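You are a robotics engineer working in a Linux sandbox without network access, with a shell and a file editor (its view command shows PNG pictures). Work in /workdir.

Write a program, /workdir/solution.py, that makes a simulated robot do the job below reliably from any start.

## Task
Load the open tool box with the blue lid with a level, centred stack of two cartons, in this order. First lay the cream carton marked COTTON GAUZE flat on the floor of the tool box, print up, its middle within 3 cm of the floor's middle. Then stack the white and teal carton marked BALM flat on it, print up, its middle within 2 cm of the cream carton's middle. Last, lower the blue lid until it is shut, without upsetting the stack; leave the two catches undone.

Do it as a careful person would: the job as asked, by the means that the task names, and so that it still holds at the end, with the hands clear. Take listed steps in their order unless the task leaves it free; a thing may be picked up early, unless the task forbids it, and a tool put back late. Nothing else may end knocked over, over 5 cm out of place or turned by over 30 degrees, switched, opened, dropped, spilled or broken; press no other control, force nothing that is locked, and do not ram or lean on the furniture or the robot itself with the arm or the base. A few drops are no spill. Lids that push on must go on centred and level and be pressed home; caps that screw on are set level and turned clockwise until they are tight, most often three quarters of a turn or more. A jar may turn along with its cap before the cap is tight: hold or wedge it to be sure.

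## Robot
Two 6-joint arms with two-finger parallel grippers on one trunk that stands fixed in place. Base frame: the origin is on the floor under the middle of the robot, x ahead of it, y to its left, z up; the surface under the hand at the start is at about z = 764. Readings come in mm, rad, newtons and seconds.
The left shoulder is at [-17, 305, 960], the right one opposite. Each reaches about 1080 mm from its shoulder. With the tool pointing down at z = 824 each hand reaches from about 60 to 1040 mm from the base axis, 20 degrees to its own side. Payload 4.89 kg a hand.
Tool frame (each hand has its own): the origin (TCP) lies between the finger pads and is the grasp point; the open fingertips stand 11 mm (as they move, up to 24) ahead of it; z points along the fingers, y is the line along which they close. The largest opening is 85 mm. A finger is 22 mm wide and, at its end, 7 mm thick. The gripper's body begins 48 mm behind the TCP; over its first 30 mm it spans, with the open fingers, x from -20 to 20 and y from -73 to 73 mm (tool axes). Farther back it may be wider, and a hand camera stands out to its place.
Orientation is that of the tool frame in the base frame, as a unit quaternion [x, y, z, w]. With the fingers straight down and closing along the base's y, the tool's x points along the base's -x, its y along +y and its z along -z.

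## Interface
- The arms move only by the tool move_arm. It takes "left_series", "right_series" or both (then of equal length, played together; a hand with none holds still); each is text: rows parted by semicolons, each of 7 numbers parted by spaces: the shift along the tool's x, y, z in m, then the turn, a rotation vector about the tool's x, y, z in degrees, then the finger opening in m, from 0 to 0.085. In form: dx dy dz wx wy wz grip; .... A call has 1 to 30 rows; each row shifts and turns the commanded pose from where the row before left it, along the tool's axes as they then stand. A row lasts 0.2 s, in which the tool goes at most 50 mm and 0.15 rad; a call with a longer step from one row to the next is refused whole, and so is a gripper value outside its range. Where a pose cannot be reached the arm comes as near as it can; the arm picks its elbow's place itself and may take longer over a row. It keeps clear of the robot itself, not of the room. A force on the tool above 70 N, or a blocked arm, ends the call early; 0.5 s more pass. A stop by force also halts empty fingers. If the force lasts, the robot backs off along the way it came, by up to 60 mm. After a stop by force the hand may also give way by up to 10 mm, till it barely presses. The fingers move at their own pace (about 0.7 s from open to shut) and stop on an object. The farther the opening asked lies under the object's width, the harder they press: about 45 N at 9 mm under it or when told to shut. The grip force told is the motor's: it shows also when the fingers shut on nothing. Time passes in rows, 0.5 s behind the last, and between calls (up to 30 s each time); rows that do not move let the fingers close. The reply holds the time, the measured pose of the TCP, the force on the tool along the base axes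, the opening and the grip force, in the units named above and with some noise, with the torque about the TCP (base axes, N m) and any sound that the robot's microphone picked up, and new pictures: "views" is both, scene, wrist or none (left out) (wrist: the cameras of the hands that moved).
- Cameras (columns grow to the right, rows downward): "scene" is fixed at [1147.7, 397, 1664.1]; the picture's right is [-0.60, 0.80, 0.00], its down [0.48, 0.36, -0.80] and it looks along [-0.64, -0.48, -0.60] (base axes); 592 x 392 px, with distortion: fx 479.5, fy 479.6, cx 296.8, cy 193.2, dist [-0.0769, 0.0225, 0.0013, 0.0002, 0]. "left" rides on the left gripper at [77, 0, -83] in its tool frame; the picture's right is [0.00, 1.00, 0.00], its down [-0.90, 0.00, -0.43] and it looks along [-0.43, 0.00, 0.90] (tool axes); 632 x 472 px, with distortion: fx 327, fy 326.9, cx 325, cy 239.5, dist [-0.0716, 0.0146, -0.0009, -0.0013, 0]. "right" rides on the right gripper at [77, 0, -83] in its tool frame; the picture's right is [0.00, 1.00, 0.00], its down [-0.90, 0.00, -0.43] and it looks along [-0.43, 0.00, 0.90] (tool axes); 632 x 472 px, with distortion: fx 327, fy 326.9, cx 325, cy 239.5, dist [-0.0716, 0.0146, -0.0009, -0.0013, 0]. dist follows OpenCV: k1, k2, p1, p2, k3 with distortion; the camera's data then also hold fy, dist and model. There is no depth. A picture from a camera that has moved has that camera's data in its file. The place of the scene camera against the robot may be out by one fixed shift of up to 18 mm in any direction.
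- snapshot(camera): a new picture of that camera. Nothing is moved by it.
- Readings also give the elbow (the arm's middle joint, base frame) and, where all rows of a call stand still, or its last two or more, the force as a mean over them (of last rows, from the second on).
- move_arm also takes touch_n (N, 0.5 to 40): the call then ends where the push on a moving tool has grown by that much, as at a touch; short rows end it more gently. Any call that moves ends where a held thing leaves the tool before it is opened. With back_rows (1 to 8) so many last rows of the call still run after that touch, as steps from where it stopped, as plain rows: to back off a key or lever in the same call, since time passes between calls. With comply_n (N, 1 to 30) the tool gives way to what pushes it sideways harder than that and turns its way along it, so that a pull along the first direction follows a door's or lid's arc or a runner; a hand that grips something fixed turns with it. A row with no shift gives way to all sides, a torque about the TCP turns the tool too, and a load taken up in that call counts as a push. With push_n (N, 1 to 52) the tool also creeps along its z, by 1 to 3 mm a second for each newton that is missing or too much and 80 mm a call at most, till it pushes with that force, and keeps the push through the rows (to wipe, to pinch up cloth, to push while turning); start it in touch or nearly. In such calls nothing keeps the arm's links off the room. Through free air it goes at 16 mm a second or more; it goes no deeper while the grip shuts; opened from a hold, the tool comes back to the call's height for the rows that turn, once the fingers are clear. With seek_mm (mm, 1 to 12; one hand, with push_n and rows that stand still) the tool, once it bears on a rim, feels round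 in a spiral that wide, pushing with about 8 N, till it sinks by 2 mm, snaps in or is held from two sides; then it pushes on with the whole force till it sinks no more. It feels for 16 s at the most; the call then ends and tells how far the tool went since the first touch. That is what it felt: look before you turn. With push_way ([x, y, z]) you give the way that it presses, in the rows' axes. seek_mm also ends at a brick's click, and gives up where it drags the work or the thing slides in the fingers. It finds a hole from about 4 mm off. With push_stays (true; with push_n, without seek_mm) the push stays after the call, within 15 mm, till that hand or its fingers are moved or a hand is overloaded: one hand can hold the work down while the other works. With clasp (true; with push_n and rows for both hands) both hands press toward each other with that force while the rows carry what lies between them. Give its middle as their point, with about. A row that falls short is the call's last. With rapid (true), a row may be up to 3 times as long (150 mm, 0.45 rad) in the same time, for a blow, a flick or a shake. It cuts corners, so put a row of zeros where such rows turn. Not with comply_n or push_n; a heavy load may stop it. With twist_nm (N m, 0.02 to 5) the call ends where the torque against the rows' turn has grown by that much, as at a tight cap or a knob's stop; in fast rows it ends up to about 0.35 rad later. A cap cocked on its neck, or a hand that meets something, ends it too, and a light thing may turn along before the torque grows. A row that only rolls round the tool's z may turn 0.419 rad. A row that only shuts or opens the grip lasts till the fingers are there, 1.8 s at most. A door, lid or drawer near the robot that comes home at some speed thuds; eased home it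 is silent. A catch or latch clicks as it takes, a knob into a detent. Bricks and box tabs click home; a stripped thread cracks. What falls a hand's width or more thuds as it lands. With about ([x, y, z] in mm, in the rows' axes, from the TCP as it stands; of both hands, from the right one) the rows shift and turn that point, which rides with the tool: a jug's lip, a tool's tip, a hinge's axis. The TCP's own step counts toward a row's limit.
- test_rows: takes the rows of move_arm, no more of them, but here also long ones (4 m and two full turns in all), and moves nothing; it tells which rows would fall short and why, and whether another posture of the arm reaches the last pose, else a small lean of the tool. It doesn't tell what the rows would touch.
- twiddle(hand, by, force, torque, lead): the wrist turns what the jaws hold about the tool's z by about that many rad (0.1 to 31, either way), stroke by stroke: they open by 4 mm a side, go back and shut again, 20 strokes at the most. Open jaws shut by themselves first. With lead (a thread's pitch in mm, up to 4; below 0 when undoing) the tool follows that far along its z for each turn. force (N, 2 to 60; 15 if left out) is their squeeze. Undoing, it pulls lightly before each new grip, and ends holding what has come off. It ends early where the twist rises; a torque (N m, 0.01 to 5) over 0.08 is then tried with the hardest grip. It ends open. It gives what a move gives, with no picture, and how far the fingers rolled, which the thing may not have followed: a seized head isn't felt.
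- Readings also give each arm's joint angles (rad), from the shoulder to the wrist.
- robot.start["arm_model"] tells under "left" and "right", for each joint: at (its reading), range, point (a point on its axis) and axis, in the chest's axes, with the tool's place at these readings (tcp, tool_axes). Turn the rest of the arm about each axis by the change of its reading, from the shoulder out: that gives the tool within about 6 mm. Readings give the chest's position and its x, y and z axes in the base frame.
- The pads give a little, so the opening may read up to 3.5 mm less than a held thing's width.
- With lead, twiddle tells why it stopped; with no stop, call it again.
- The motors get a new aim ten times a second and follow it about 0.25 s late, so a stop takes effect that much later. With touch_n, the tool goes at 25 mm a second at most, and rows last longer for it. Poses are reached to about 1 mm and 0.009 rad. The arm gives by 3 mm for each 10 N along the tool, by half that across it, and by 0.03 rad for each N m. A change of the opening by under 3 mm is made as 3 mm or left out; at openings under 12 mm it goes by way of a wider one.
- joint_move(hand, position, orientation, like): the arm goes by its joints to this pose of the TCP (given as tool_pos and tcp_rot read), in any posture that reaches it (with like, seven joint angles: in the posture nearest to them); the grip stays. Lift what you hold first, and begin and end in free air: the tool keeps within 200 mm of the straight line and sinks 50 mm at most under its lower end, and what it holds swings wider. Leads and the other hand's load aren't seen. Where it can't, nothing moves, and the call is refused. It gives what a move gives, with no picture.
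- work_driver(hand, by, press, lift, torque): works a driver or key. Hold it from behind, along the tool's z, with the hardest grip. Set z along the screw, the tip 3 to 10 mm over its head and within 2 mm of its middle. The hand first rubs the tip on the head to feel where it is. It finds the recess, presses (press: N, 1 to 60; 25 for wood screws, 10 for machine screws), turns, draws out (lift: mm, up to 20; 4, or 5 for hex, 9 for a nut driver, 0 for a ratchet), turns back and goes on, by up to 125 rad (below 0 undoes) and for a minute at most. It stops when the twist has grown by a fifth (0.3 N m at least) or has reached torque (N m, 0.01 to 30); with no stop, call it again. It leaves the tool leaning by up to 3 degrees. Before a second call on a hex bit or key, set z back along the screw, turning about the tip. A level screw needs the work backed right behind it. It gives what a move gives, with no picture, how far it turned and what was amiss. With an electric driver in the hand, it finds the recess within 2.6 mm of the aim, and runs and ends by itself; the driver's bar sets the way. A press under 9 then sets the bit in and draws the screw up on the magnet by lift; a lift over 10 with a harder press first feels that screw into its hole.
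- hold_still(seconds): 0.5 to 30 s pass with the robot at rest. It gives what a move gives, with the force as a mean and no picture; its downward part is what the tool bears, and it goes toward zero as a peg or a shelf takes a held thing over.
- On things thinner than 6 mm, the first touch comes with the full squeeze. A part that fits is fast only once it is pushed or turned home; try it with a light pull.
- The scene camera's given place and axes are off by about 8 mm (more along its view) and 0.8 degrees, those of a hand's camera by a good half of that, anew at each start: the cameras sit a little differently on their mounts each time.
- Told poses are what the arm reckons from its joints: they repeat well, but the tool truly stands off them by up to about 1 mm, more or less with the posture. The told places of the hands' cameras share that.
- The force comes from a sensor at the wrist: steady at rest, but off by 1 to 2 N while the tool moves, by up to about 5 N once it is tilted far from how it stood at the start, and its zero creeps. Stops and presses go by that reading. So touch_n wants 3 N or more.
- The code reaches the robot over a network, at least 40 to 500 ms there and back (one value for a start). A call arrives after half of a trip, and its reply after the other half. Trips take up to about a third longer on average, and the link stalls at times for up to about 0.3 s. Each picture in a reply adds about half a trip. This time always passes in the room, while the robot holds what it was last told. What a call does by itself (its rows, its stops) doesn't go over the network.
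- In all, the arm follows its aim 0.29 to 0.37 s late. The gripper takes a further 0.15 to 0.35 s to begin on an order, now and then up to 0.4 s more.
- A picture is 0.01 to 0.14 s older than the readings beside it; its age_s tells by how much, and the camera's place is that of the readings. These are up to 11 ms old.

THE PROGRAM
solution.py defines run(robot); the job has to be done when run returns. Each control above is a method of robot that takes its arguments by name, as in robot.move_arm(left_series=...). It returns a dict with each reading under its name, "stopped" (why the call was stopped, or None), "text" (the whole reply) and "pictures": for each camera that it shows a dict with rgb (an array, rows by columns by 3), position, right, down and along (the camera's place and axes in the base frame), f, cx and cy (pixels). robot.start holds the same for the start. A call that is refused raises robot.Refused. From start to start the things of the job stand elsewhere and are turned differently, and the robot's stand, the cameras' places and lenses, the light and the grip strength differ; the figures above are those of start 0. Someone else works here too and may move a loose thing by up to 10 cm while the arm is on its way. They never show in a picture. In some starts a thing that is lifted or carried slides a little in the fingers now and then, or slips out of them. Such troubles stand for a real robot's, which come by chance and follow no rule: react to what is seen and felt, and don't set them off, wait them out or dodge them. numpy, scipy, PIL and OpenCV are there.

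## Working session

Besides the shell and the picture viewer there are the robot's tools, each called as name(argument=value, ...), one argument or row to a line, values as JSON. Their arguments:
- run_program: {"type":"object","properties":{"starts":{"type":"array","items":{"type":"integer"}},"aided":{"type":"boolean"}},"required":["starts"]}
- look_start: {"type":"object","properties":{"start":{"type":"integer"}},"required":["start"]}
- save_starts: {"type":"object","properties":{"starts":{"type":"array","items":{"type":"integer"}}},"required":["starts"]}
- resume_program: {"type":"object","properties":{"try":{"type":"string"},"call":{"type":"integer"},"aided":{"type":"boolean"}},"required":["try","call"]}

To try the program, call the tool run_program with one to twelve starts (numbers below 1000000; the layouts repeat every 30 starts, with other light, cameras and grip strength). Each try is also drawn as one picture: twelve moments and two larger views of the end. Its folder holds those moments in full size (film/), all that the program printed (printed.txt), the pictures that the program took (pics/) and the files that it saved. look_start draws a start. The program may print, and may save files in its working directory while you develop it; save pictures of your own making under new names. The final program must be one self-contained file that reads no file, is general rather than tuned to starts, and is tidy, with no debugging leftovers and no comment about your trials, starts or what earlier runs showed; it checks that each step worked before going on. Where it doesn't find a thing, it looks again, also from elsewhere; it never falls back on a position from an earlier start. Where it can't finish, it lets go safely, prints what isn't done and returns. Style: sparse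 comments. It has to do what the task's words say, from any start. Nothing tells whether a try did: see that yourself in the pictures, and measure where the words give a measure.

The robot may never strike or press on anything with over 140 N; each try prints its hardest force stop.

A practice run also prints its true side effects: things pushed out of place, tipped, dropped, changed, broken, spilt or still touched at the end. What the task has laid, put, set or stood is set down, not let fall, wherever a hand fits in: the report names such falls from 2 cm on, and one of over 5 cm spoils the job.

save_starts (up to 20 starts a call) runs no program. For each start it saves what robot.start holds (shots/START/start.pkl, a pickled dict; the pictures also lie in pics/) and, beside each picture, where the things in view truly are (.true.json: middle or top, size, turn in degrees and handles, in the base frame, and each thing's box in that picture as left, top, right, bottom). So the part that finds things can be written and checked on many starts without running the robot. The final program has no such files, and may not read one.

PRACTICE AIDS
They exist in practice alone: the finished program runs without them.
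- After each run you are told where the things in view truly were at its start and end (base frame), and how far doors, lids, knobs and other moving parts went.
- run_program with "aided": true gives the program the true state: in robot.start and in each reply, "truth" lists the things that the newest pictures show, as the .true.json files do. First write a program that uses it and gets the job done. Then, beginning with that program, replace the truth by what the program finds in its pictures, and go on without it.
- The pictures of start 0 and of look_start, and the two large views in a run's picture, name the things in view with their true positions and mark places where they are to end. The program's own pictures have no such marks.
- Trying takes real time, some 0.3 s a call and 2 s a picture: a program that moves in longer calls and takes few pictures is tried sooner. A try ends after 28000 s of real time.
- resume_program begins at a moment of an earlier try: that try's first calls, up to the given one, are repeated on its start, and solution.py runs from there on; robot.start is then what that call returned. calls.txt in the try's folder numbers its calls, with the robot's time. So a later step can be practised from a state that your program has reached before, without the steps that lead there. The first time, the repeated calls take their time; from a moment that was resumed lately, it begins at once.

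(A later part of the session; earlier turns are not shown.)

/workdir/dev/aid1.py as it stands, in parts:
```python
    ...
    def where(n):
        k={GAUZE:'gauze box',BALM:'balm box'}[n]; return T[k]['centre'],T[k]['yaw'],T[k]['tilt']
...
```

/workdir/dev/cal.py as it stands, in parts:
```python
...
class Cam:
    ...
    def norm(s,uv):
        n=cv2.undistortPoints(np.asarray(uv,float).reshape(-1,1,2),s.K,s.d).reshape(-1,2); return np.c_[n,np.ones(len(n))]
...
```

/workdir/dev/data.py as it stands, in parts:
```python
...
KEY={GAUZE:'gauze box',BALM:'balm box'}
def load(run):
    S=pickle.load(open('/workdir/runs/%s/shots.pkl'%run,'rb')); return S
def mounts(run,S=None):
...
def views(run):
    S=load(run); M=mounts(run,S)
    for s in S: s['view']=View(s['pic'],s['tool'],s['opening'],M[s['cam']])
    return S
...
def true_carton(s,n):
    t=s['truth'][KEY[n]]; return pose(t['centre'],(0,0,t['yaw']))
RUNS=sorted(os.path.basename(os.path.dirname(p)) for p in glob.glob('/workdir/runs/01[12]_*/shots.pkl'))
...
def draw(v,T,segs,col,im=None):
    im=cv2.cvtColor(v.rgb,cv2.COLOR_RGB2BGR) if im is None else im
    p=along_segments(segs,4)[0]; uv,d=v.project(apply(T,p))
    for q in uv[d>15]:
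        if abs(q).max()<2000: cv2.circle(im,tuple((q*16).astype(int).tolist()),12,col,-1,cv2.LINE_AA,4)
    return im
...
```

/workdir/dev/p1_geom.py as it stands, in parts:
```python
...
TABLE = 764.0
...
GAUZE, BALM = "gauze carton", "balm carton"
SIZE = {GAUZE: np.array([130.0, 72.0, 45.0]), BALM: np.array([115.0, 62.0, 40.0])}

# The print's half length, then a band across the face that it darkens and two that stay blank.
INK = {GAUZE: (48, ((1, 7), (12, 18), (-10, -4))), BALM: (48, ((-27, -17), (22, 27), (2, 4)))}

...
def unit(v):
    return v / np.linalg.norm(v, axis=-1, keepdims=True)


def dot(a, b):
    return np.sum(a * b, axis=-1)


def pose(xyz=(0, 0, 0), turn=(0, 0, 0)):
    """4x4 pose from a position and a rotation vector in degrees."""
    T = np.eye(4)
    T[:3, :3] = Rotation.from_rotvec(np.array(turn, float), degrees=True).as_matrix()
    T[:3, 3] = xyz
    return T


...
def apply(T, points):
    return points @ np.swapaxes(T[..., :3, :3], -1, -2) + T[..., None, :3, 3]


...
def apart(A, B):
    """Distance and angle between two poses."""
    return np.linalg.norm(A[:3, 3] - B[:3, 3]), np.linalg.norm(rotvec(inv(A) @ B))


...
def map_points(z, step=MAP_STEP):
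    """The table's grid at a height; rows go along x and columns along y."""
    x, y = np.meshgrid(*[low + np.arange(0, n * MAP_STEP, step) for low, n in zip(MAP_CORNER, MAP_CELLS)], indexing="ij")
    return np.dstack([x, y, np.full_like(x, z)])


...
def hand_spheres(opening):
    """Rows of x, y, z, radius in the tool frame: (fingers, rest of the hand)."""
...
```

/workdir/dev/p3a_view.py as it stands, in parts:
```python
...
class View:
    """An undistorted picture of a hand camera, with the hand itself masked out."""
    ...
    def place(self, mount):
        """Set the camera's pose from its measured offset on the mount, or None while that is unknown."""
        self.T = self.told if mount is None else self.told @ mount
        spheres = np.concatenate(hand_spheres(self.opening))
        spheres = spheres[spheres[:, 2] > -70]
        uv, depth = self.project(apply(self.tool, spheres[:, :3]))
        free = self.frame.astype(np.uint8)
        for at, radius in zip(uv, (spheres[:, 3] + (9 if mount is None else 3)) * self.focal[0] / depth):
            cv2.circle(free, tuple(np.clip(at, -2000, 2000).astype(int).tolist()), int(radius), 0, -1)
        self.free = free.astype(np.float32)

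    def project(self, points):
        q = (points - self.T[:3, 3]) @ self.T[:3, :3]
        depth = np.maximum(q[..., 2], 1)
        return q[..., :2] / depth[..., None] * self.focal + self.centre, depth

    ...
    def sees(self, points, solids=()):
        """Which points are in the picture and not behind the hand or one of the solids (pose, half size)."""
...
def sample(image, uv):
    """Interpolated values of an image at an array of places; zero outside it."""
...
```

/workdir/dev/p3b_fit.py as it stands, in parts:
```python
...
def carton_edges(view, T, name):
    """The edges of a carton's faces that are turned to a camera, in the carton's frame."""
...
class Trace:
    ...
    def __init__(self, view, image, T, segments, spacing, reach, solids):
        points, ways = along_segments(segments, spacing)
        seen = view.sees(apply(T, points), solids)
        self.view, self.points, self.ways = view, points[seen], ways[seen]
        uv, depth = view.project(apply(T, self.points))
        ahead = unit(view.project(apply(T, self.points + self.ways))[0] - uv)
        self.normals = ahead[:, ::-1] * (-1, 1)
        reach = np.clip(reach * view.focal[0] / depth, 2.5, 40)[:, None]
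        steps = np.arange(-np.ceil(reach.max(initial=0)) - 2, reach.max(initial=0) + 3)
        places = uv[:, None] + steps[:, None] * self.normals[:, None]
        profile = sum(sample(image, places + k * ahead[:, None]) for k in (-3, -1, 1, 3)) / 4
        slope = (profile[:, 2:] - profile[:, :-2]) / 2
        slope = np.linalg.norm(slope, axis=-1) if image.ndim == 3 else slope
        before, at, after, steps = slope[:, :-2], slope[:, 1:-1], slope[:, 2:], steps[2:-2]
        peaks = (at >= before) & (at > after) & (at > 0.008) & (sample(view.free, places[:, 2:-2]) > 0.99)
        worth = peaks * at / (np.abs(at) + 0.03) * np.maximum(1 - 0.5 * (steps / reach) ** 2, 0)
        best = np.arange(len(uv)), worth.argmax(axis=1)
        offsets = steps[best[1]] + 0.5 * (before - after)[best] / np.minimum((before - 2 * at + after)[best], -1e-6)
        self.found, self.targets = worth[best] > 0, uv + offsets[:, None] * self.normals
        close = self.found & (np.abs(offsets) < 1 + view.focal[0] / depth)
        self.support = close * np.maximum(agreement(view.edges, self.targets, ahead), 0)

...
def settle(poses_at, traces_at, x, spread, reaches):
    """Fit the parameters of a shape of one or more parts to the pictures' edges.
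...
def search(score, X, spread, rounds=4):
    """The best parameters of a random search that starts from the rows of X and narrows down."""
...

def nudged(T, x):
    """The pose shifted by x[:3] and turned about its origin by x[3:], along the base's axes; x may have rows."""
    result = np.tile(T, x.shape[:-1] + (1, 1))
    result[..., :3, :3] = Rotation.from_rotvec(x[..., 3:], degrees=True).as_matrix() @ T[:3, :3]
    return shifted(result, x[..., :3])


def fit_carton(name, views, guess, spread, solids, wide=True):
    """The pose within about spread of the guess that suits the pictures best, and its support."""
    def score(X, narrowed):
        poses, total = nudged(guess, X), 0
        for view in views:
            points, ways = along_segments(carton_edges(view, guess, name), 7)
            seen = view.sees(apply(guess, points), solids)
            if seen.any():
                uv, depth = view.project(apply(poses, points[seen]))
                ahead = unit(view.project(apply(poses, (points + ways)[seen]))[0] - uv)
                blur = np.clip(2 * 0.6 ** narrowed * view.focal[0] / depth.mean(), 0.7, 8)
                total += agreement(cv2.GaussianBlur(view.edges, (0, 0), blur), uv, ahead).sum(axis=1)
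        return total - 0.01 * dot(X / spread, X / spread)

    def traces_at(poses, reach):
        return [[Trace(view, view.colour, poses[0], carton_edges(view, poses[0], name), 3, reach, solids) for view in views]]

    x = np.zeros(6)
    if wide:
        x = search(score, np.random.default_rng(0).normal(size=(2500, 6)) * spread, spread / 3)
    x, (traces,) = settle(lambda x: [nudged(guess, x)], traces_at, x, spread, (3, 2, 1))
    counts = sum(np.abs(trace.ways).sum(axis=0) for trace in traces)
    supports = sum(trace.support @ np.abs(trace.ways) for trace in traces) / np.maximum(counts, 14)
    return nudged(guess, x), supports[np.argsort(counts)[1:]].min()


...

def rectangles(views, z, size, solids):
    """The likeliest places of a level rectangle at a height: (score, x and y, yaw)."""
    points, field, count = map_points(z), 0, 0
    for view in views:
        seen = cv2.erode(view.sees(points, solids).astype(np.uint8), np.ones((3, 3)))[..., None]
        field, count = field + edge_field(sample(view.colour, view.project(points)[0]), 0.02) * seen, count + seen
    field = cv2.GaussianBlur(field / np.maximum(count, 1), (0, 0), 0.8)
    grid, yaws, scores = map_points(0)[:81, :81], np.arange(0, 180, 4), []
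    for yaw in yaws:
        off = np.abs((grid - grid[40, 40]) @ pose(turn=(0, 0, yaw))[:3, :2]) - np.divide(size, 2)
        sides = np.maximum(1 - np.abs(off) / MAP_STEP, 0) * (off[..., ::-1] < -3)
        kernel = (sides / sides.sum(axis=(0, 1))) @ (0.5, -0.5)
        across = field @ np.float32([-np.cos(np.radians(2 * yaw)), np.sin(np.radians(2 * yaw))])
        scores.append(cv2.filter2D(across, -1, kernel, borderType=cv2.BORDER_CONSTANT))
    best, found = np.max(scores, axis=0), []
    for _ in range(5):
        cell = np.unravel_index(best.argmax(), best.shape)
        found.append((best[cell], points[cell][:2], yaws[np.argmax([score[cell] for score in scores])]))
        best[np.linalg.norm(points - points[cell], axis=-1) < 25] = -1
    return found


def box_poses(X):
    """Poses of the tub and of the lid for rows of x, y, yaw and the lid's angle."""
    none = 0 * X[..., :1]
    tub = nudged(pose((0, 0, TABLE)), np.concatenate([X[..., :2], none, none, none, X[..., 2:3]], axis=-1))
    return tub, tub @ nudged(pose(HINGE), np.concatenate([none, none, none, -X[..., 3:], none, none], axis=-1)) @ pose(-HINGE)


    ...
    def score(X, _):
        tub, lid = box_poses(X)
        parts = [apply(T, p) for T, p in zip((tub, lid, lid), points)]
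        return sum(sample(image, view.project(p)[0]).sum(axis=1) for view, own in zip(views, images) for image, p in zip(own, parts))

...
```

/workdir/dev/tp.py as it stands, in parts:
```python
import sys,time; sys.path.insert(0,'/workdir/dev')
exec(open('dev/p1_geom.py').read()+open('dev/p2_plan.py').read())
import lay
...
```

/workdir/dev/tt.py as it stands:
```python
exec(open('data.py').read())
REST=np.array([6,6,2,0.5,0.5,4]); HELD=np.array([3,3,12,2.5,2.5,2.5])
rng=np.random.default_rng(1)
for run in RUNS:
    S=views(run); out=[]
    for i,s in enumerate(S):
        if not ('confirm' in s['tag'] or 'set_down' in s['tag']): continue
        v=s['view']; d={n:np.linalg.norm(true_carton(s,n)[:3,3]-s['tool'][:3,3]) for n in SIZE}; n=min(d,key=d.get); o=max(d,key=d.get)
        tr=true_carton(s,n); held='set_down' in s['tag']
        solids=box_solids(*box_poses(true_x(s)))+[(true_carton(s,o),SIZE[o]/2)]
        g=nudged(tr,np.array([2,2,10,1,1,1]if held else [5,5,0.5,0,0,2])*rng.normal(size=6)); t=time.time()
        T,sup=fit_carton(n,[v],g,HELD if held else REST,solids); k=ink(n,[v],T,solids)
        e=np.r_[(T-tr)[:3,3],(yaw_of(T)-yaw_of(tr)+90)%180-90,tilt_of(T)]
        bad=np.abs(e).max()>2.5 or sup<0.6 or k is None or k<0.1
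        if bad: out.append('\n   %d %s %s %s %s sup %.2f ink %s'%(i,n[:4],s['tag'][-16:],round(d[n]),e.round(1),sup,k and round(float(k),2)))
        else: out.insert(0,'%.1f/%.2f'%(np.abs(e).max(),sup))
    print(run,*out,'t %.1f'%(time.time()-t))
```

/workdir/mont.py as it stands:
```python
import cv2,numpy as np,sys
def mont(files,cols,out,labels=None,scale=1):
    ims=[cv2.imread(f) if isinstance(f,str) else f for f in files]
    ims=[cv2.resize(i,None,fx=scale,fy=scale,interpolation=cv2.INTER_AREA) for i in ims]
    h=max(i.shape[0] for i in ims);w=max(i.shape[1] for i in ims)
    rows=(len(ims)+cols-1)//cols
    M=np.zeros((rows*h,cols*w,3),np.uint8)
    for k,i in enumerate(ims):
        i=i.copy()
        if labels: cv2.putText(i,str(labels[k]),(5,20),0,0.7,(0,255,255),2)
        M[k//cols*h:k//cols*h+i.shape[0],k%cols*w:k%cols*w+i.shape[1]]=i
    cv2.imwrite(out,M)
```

View /tmp/m.png

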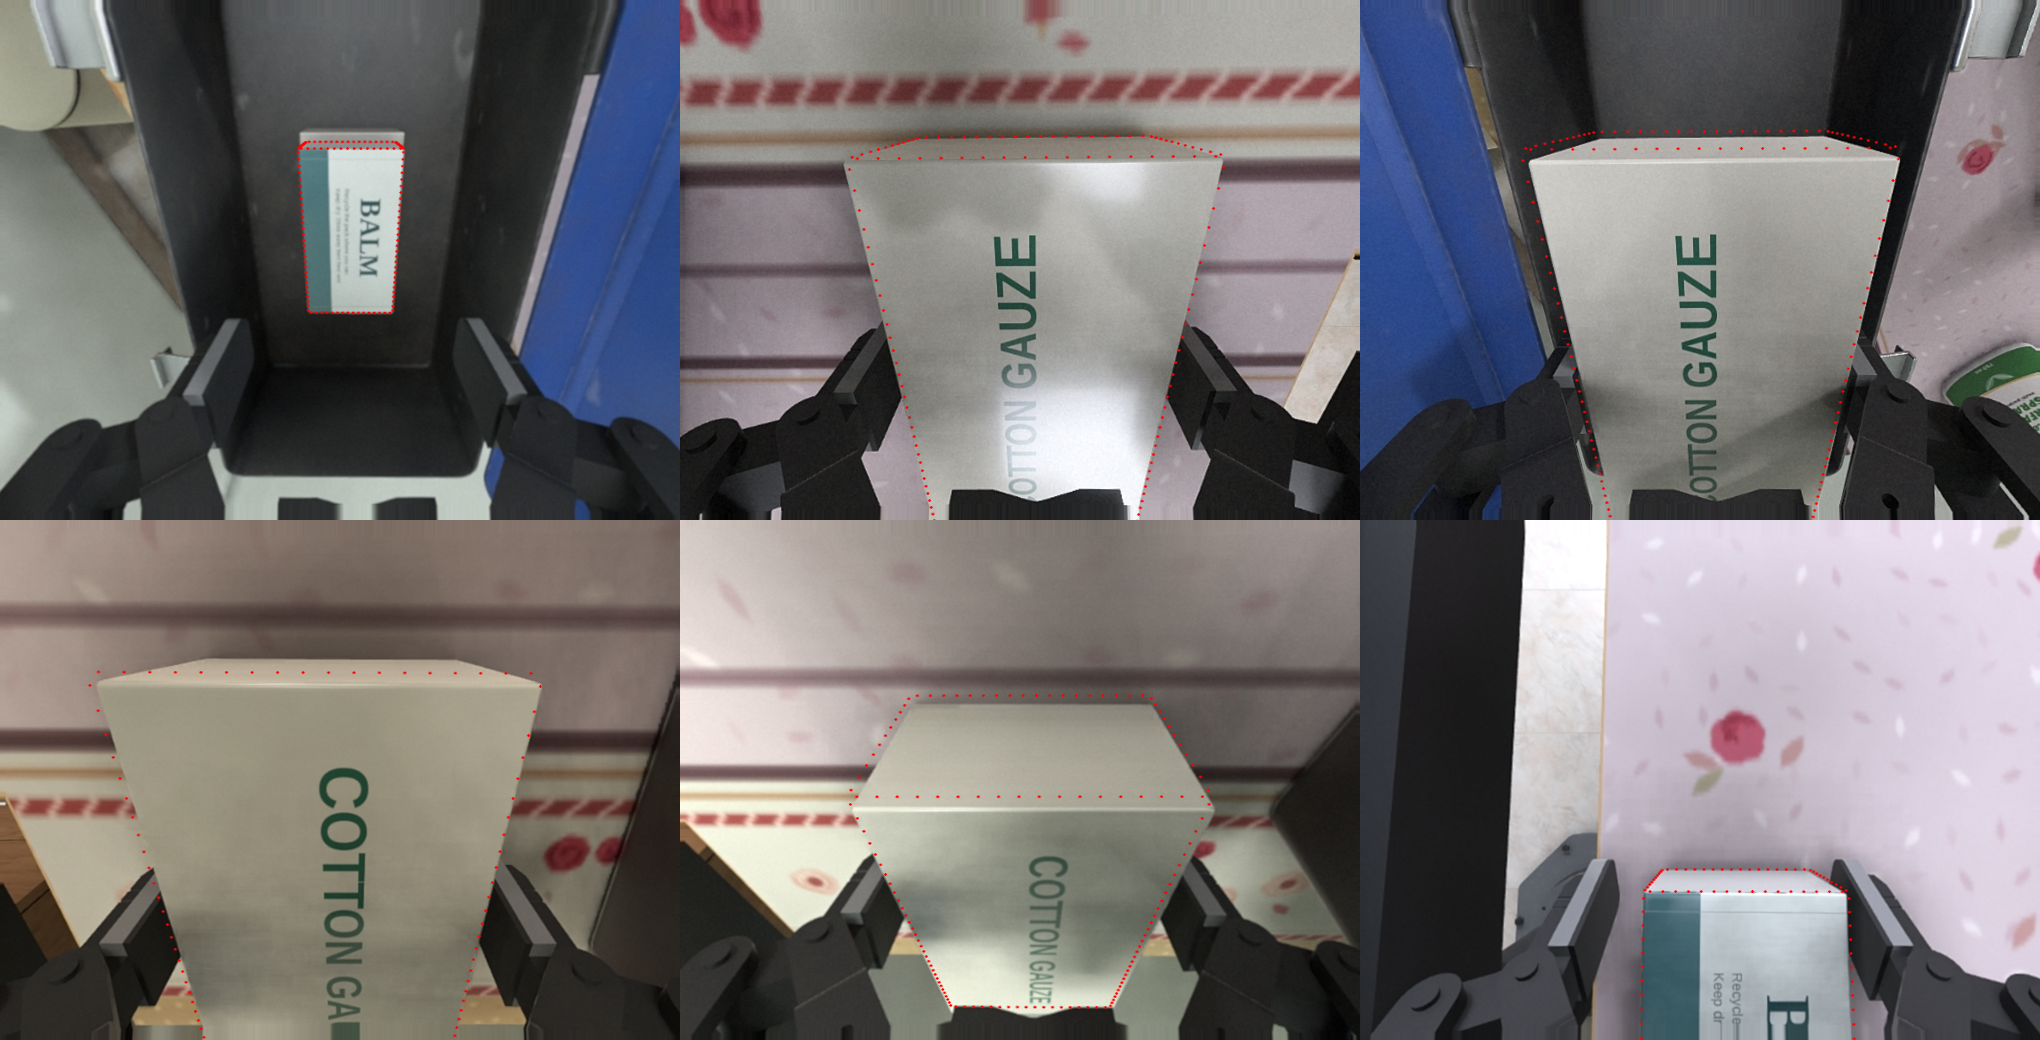

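```bash
cd /workdir/dev && python3 - <<'E'
s=open('p3a_view.py').read()
s=s.replace('''        spheres = np.concatenate(hand_spheres(self.opening))
''','''        spheres = np.concatenate([*hand_spheres(self.opening), [(13, y, -54, 8) for y in range(-12, 13, 6)]])
''')
open('p3a_view.py','w').write(s)
s=open('p3b_fit.py').read()
i=s.index("    x = np.zeros(6)\n    if wide"); j=s.index("def rectangles")
s=s[:i]+'''    def settled(x):
        x, (traces,) = settle(lambda x: [nudged(guess, x)], traces_at, x, spread, (2.5, 1.5, 1))
        counts = sum(np.abs(trace.ways).sum(axis=0) for trace in traces)
        supports = sum(trace.support @ np.abs(trace.ways) for trace in traces)
        weakest = (supports / np.maximum(counts, 14))[np.argsort(counts)[1:]].min()
        return (weakest + supports.sum() / max(counts.sum(), 40)) / 2, x

    best = settled(np.zeros(6))
    if wide:
        scatter = np.random.default_rng(0).normal(size=(2500, 6)) * spread
        best = max(best, settled(search(score, scatter, spread / 3)), key=lambda found: found[0])
        X = best[1] + scatter * (1, 1, 1, 0, 0, 0)  # close parallel edges are easily taken for each other
        best = max(best, settled(X[np.argmax(score(X, 2))]), key=lambda found: found[0])
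    return nudged(guess, best[1]), best[0]


def ink(name, views, T, solids):
    """How much darker than the card the print's place is on the face that T makes the printed one.

    None if no view shows that face well.
    """
    points = np.array([[[(x, y, SIZE[name][2] / 2) for y in np.linspace(*band, 5)] for band in INK[name][1]]
                       for x in range(-48, 48)])
    found = []
    for view, turn in itertools.product(views, (0, 180)):
        at = apply(T @ pose(turn=(0, 0, turn)), points)
        red = sample(view.log, view.project(at)[0])[..., 0].mean(axis=2)
        usable = view.sees(at, solids).all(axis=(1, 2)) & (red[:, 0] < np.log(240))
        if usable.sum() > 35 and unit(view.T[:3, 3] - at.mean(axis=(0, 1, 2))) @ T[:3, 2] > 0.3:
            darker = (red[:, 1:].min(axis=1) - red[:, 0])[usable]
            found.append(np.convolve(darker, np.ones(30) / 30, "valid").max())
    return max(found, default=None)


'''+s[j:]
open('p3b_fit.py','w').write(s)
s=open('p1_geom.py').read()
s=s.replace('''# The print's half length, then a band across the face that it darkens and two that stay blank.
INK = {GAUZE: (48, ((1, 7), (12, 18), (-10, -4))), BALM: (48, ((-27, -17), (22, 27), (2, 4)))}''','''# How dark the print is at least; then a band along the face that it covers and two that stay blank.
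INK = {GAUZE: (0.05, ((1, 7), (12, 18), (-10, -4))), BALM: (0.25, ((-27, -17), (22, 27), (2, 4)))}''')
open('p1_geom.py','w').write(s)
E
python3 tt.py; cat > v3.py <<'E'
exec(open('data.py').read())
REST=np.array([6,6,2,0.5,0.5,4]); HELD=np.array([3,3,12,2.5,2.5,2.5])
ims=[]
for run,i in [('012_start10',15),('012_start19',9),('012_start19',10)]:
    s=load(run)[i]; v=View(s['pic'],s['tool'],s['opening'],mounts(run)[s['cam']])
    d={n:np.linalg.norm(true_carton(s,n)[:3,3]-s['tool'][:3,3]) for n in SIZE}; n=min(d,key=d.get)
    tr=true_carton(s,n); T,sup=fit_carton(n,[v],tr,HELD if i==10 else REST,[]); print(s['truth'][KEY[n]],T[:3,3],sup)
    im=draw(v,T,carton_edges(v,T,n),(0,0,255)); im[...,0]=np.where(v.free>0,im[...,0],im[...,0]//2+120); ims.append(im)
mont(ims,3,'/tmp/m.png',None,0.8)
E
python3 v3.py
```

```text
011_start0 1.0/0.98 2.2/0.99 0.6/0.99 0.6/0.98 0.5/0.98 1.1/0.99 1.2/0.99 0.4/0.96 0.8/0.98 t 0.1
011_start12 0.4/0.90 1.1/0.89 1.3/0.96 1.6/0.95 0.4/0.98 1.4/0.98 0.9/0.91 0.7/0.92 1.0/0.88 1.3/0.89 t 0.1
011_start2 1.1/0.92 1.3/0.94 1.6/0.96 1.5/0.94 0.5/0.99 1.1/0.92 
   9 gauz fer/grip/confirm 40 [ 0.5 -1.8 -0.3  0.   0.1] sup 0.53 ink 0.49 
   10 gauz ransfer/set_down 40 [-2.  -1.3 -1.5  0.2  0.6] sup 0.59 ink 0.46 t 0.2
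011_start5 1.1/0.95 1.9/0.99 1.3/0.95 1.2/0.98 1.0/0.93 0.8/0.92 1.3/0.93 
   14 gauz ransfer/set_down 5 [ 0.2  0.6 -2.8 -0.1  1.1] sup 0.97 ink 0.36 
   15 gauz transfer/confirm 178 [0.2 0.9 2.2 0.  0.2] sup 0.98 ink None t 0.1
012_start1 1.3/0.82 1.9/0.96 1.7/0.96 1.5/0.95 1.5/0.96 1.6/0.94 1.6/0.96 1.3/0.99 1.4/0.90 1.1/0.90 
   10 gauz ransfer/set_down 7 [ 0.6  0.8 -2.6 -0.1  0.3] sup 0.97 ink 0.42 
   24 balm ransfer/set_down 21 [ 1.1  1.6 -2.6 -0.3  0.8] sup 0.81 ink 0.76 t 0.2
012_start10 1.1/0.93 1.5/0.94 1.2/0.92 2.2/0.98 1.5/0.97 1.2/0.87 1.2/0.90 
   15 balm transfer/confirm 135 [-8.1  3.5  2.4 -0.2  0.9] sup 0.77 ink 0.84 t 0.2
012_start18 1.2/0.97 1.1/0.95 1.7/0.98 1.4/0.98 1.2/0.99 1.6/0.99 1.7/0.95 1.5/0.91 t 0.1
012_start19 2.4/0.91 2.5/0.89 1.5/0.85 1.6/0.92 1.8/0.87 2.5/0.98 1.0/0.98 
   9 gauz fer/grip/confirm 3 [ 0.6 -3.7  0.2  0.   0.3] sup 0.86 ink 0.39 
   10 gauz ransfer/set_down 3 [ 2.3 -0.2  9.1  0.2  3.2] sup 0.88 ink 0.41 t 0.2
012_start20 0.9/0.92 1.7/0.94 1.3/0.97 1.3/0.97 1.0/0.98 2.2/0.95 1.0/0.92 1.4/0.86 
   13 gauz fer/grip/confirm 2 [ 0.5  6.4 -0.4 -0.   0.1] sup 0.74 ink 0.44 t 0.2
012_start21 1.0/0.94 1.9/0.94 1.6/0.94 1.6/0.95 2.1/0.97 1.6/0.82 1.8/0.83 1.6/0.95 t 0.2
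012_start26 1.1/0.90 t 0.2
012_start27 1.9/0.98 2.4/0.99 1.3/0.98 1.0/0.98 1.1/0.98 2.1/0.99 0.7/0.97 1.1/0.98 0.7/0.96 1.2/0.98 
   16 gauz transfer/confirm 187 [-2.7 -1.3  1.1  0.2  0.1] sup 0.99 ink 0.24 
   18 balm fer/grip/confirm 52 [-0.6 -0.7 -1.4 -0.4  0.1] sup 0.96 ink None t 0.1
012_start3 1.0/0.94 1.6/0.94 1.7/0.94 2.1/0.89 
   9 gauz fer/grip/confirm 14 [ 0.5 -2.   1.6 -0.2  0.4] sup 0.88 ink 0.1 
   10 gauz ransfer/set_down 16 [ 1.  -1.   0.3 -0.4  2.7] sup 0.94 ink 0.16 
   11 gauz transfer/confirm 178 [ 0.7 -0.8  2.6 -0.1  0.5] sup 0.97 ink 0.16 
   15 balm transfer/confirm 135 [-8.   0.1  3.5  0.2  0.7] sup 0.77 ink 0.78 t 0.2
012_start7 0.8/0.92 1.9/0.91 1.1/0.93 1.1/0.95 0.6/0.98 1.7/0.96 1.1/0.93 0.8/0.91 t 0.2
{'name': 'balm box', 'centre': [697.0, -52.0, 833.0], 'size': [115.0, 62.0, 40.0], 'yaw': -23.0, 'tilt': 0, 'foot_top_z': [813.0, 853.0]} [697.   -51.98 834.32] 0.8110176689051936
{'name': 'gauze box', 'centre': [336.0, 18.0, 786.0], 'size': [130.0, 72.0, 45.0], 'yaw': -90.0, 'tilt': 0, 'foot_top_z': [764.0, 809.0]} [336.6   18.34 786.15] 0.8996968913375492
{'name': 'gauze box', 'centre': [659.0, -45.0, 966.0], 'size': [130.0, 72.0, 45.0], 'yaw': 154.0, 'tilt': 0, 'foot_top_z': [944.0, 989.0]} [661.06 -44.94 965.71] 0.9711455838899399
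```

View /tmp/m.png

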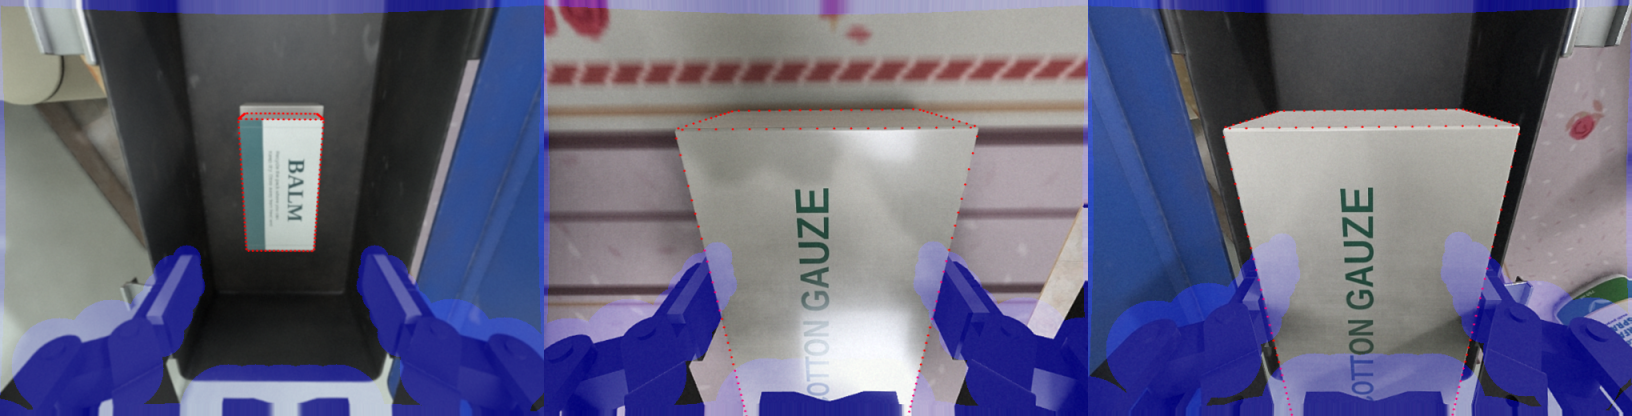

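```bash
cd /workdir/dev && python3 - <<'E'
s=open('p3a_view.py').read()
s=s.replace("(13, y, -54, 8) for y in range(-12, 13, 6)","(7, y, -55, 8) for y in range(-12, 13, 6)")
s+='''

def bare_table(views):
    """Where the table is bare: its pattern shows alike there in pictures from different places."""
    def mean(image):
        return cv2.GaussianBlur(image, (0, 0), 5)

    points, flats, votes = map_points(TABLE), [], 0
    for view in views:
        image = cv2.GaussianBlur(sample(view.colour, view.project(points)[0]), (0, 0), 0.7)
        detail = image - cv2.GaussianBlur(image, (0, 0), 2.5)
        detail /= np.sqrt(cv2.GaussianBlur(dot(detail, detail), (0, 0), 2) + 0.008 ** 2)[..., None]
        flats.append((view.T[:2, 3], detail, mean(dot(detail, detail)), view.sees(points)))
    for (at_a, a, aa, seen_a), (at_b, b, bb, seen_b) in itertools.combinations(flats, 2):
        if np.linalg.norm(at_a - at_b) > 80:
            votes += (mean(dot(a, b)) > 0.55 * np.sqrt(aa * bb)) & seen_a & seen_b
    return cv2.morphologyEx(np.uint8(votes >= 2), cv2.MORPH_OPEN, np.ones((7, 7))) > 0
'''
open('p3a_view.py','w').write(s)
s=open('p3b_fit.py').read()
i=s.index("    def settled(x):"); j=s.index("def ink")
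s=s[:i]+'''    def settled(x):
        x, (traces,) = settle(lambda x: [nudged(guess, x)], traces_at, x, spread, (2.5, 1.5, 1))
        counts = sum(np.abs(trace.ways).sum(axis=0) for trace in traces)
        supports = sum(trace.support @ np.abs(trace.ways) for trace in traces)
        weakest = ((supports + 4) / (counts + 8))[np.argsort(counts)[1:]].min()
        support = (weakest + supports.sum() / max(counts.sum(), 30)) / 2
        return support - 0.012 * dot(x / spread, x / spread), support, tuple(x)

    fits = [settled(np.zeros(6))]
    if wide:
        scatter = np.random.default_rng(0).normal(size=(3000, 6)) * spread
        fits.append(settled(search(score, scatter, spread / 3)))
        X = max(fits)[2] + scatter * (1, 1, 1, 0, 0, 0)  # close parallel edges are easily taken for each other
        fits += [settled(X[k]) for k in peaks(score(X, 2), X[:, :3], 3, 6)]
    return nudged(guess, np.array(max(fits)[2])), max(fits)[1]


'''+s[j:]
s=s.replace('''def nudged(T, x):''','''def peaks(scores, places, gap, count):
    """Indices of the highest scores whose places lie at least gap apart."""
    scores = np.array(scores, float)
    for _ in range(count):
        best = scores.argmax()
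        yield best
        scores[np.linalg.norm(places - places[best], axis=1) < gap] = -np.inf


def nudged(T, x):''')
i=s.index("    best, found = np.max(scores, axis=0), []"); j=s.index("def box_poses")
s=s[:i]+'''    scores, places = np.reshape(scores, (len(yaws), -1)), points.reshape(-1, 3)[:, :2]
    return [(scores[:, k].max(), places[k], yaws[scores[:, k].argmax()]) for k in peaks(scores.max(axis=0), places, 25, 5)]


'''+s[j:]
s=s.replace("        peaks = (at >=","        ridges = (at >=").replace("worth = peaks *","worth = ridges *")
open('p3b_fit.py','w').write(s)
E
python3 tt.py; cat > v4.py <<'E'
exec(open('data.py').read())
ims=[]
for run in RUNS[::2][:6]:
    S=views(run); V=[s['view'] for s in S[:8]]; t=time.time(); b=bare_table(V); print(time.time()-t)
    P=map_points(TABLE); st=np.array([np.where(v.sees(P)[...,None],sample(v.rgb,v.project(P)[0]),np.nan) for v in V])
    im=np.nan_to_num(np.nanmedian(st,axis=0)).astype(np.uint8)[...,::-1].copy()
    im[b]=im[b]*0.6+np.array([0,100,0]); ims.append(im)
mont(ims,3,'/tmp/m.png',None,1.0)
E
python3 v4.py 2>/dev/null
```

```text
011_start0 1.0/0.94 2.1/0.93 0.6/0.92 0.6/0.94 0.5/0.94 1.1/0.95 1.2/0.93 0.4/0.91 0.8/0.95 t 0.2
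011_start12 0.5/0.87 1.0/0.87 1.3/0.92 1.6/0.93 0.4/0.95 1.3/0.95 1.0/0.88 0.7/0.90 1.3/0.85 1.3/0.87 t 0.3
011_start2 1.1/0.89 1.3/0.90 1.6/0.92 1.5/0.92 0.5/0.96 2.0/0.83 2.0/0.79 1.1/0.90 t 0.3
011_start5 1.1/0.92 1.9/0.92 1.3/0.91 1.2/0.95 1.0/0.90 0.8/0.90 1.2/0.92 
   14 gauz ransfer/set_down 5 [ 0.2  0.6 -2.8 -0.1  1.1] sup 0.93 ink 0.36 
   15 gauz transfer/confirm 178 [0.2 0.9 2.1 0.  0.2] sup 0.95 ink None t 0.2
012_start1 1.3/0.81 2.0/0.95 1.9/0.92 1.7/0.93 1.5/0.90 1.6/0.93 1.6/0.91 1.6/0.93 1.3/0.96 1.7/0.89 1.1/0.88 
   10 gauz ransfer/set_down 7 [ 0.6  0.8 -2.5 -0.1  0.2] sup 0.93 ink 0.42 t 0.3
012_start10 1.3/0.79 1.1/0.89 1.5/0.91 1.2/0.90 2.2/0.95 1.6/0.93 1.2/0.83 1.2/0.88 t 0.3
012_start18 1.2/0.94 1.1/0.89 1.7/0.92 1.4/0.94 1.2/0.96 1.6/0.93 1.7/0.91 1.5/0.89 t 0.2
012_start19 2.4/0.88 2.5/0.86 1.5/0.83 1.6/0.89 1.7/0.85 2.5/0.95 2.1/0.93 0.6/0.87 1.0/0.94 t 0.3
012_start20 0.9/0.90 1.7/0.90 1.3/0.93 1.3/0.94 1.0/0.95 2.2/0.91 1.6/0.79 1.5/0.88 1.4/0.85 t 0.2
012_start21 1.0/0.91 1.9/0.91 1.6/0.91 1.6/0.93 2.2/0.94 1.6/0.80 1.8/0.81 1.6/0.92 t 0.2
012_start26 1.1/0.89 t 0.2
012_start27 1.9/0.95 2.4/0.93 1.3/0.92 1.0/0.94 1.1/0.94 2.1/0.93 0.7/0.92 1.1/0.95 0.7/0.91 1.2/0.95 
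   16 gauz transfer/confirm 187 [-2.7 -1.3  1.1  0.2  0.1] sup 0.95 ink 0.24 
   18 balm fer/grip/confirm 52 [-0.6 -0.7 -1.4 -0.4  0.1] sup 0.89 ink None t 0.2
012_start3 2.4/0.71 1.0/0.92 1.6/0.91 1.7/0.92 2.1/0.88 
   9 gauz fer/grip/confirm 14 [ 0.5 -2.   1.8 -0.1  0.3] sup 0.85 ink 0.09 
   10 gauz ransfer/set_down 16 [ 1.  -1.1  0.4 -0.5  2.6] sup 0.85 ink 0.16 
   11 gauz transfer/confirm 178 [ 0.7 -0.8  2.6 -0.1  0.5] sup 0.94 ink 0.16 t 0.2
012_start7 0.8/0.89 2.0/0.88 1.1/0.91 1.1/0.92 0.6/0.95 1.6/0.92 1.1/0.90 0.8/0.89 t 0.2
0.45050907135009766
0.4301481246948242
0.45521998405456543
0.46984100341796875
0.42514777183532715
0.44402098655700684
```

View /tmp/m.png

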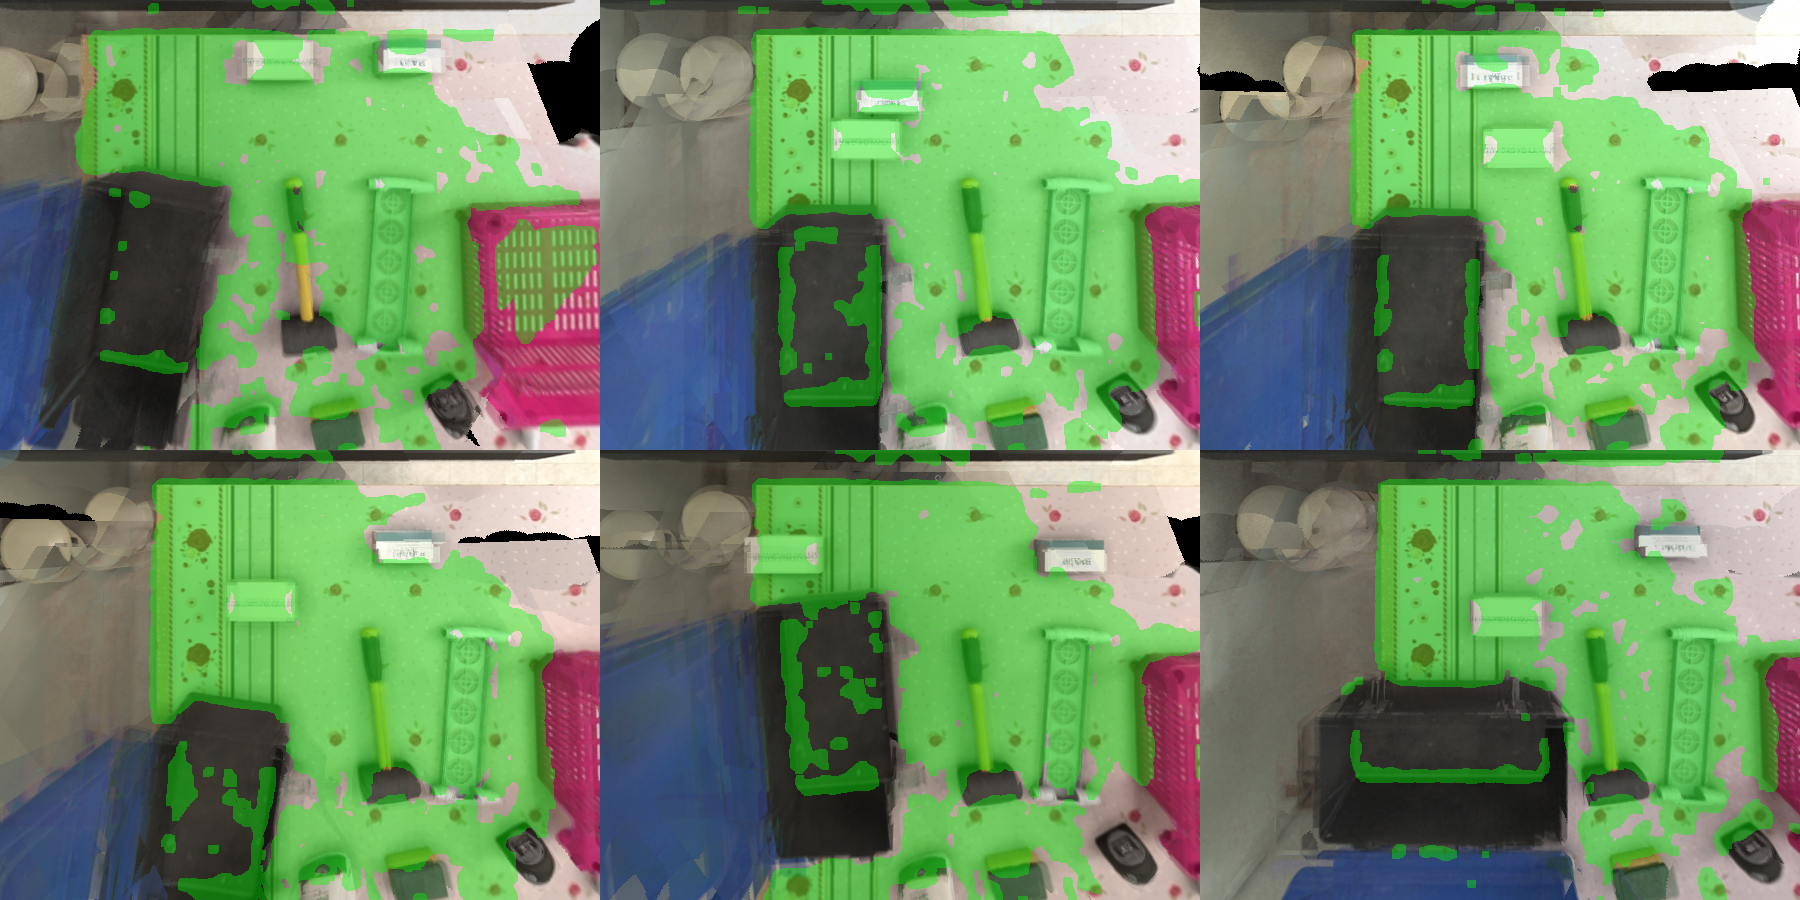

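```bash
cd /workdir/dev && python3 - <<'E'
s=open('p3a_view.py').read()
i=s.index("def bare_table")
s=s[:i]+'''def bare_table(views, solids):
    """Where the table is bare: the pictures agree there, and better at its height than above it."""
    def likeness(height):
        points, total, power, count = map_points(TABLE + height), 0, 0, 0
        for view in views:
            image, seen = sample(view.colour, view.project(points)[0]), view.sees(points, solids)
            detail = cv2.GaussianBlur(image, (0, 0), 0.7) - cv2.GaussianBlur(image, (0, 0), 2.5)
            detail *= (seen / np.sqrt(cv2.GaussianBlur(dot(detail, detail), (0, 0), 2) + 0.01 ** 2))[..., None]
            total, power, count = total + detail, power + dot(detail, detail), count + seen
        shared, most = (cv2.GaussianBlur(a, (0, 0), 5) for a in (dot(total, total) - power, power * (count - 1.0)))
        return shared / (most + 0.05)

    level, raised = likeness(0), np.max([likeness(height) for height in (12, 24, 38)], axis=0)
    things = cv2.dilate(np.uint8((raised > level + 0.03) & (raised > 0.3)), np.ones((7, 7)))
    matched = cv2.morphologyEx(np.uint8(level > 0.25), cv2.MORPH_CLOSE, np.ones((9, 9)))
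    return cv2.morphologyEx(matched * (1 - things), cv2.MORPH_OPEN, np.ones((15, 15))) > 0
'''
open('p3a_view.py','w').write(s)
E
sed -i 's/b=bare_table(V)/b=bare_table(V,box_solids(*box_poses(true_x(S[7])))+[(true_carton(S[7],n),SIZE[n]\/2) for n in SIZE])/' v4.py; python3 v4.py 2>&1 | grep -v -i warn
```

```text
  im=np.nan_to_num(np.nanmedian(st,axis=0)).astype(np.uint8)[...,::-1].copy()
5.188740015029907
5.190104722976685
4.83197546005249
5.041547775268555
4.806311130523682
5.065695524215698
```

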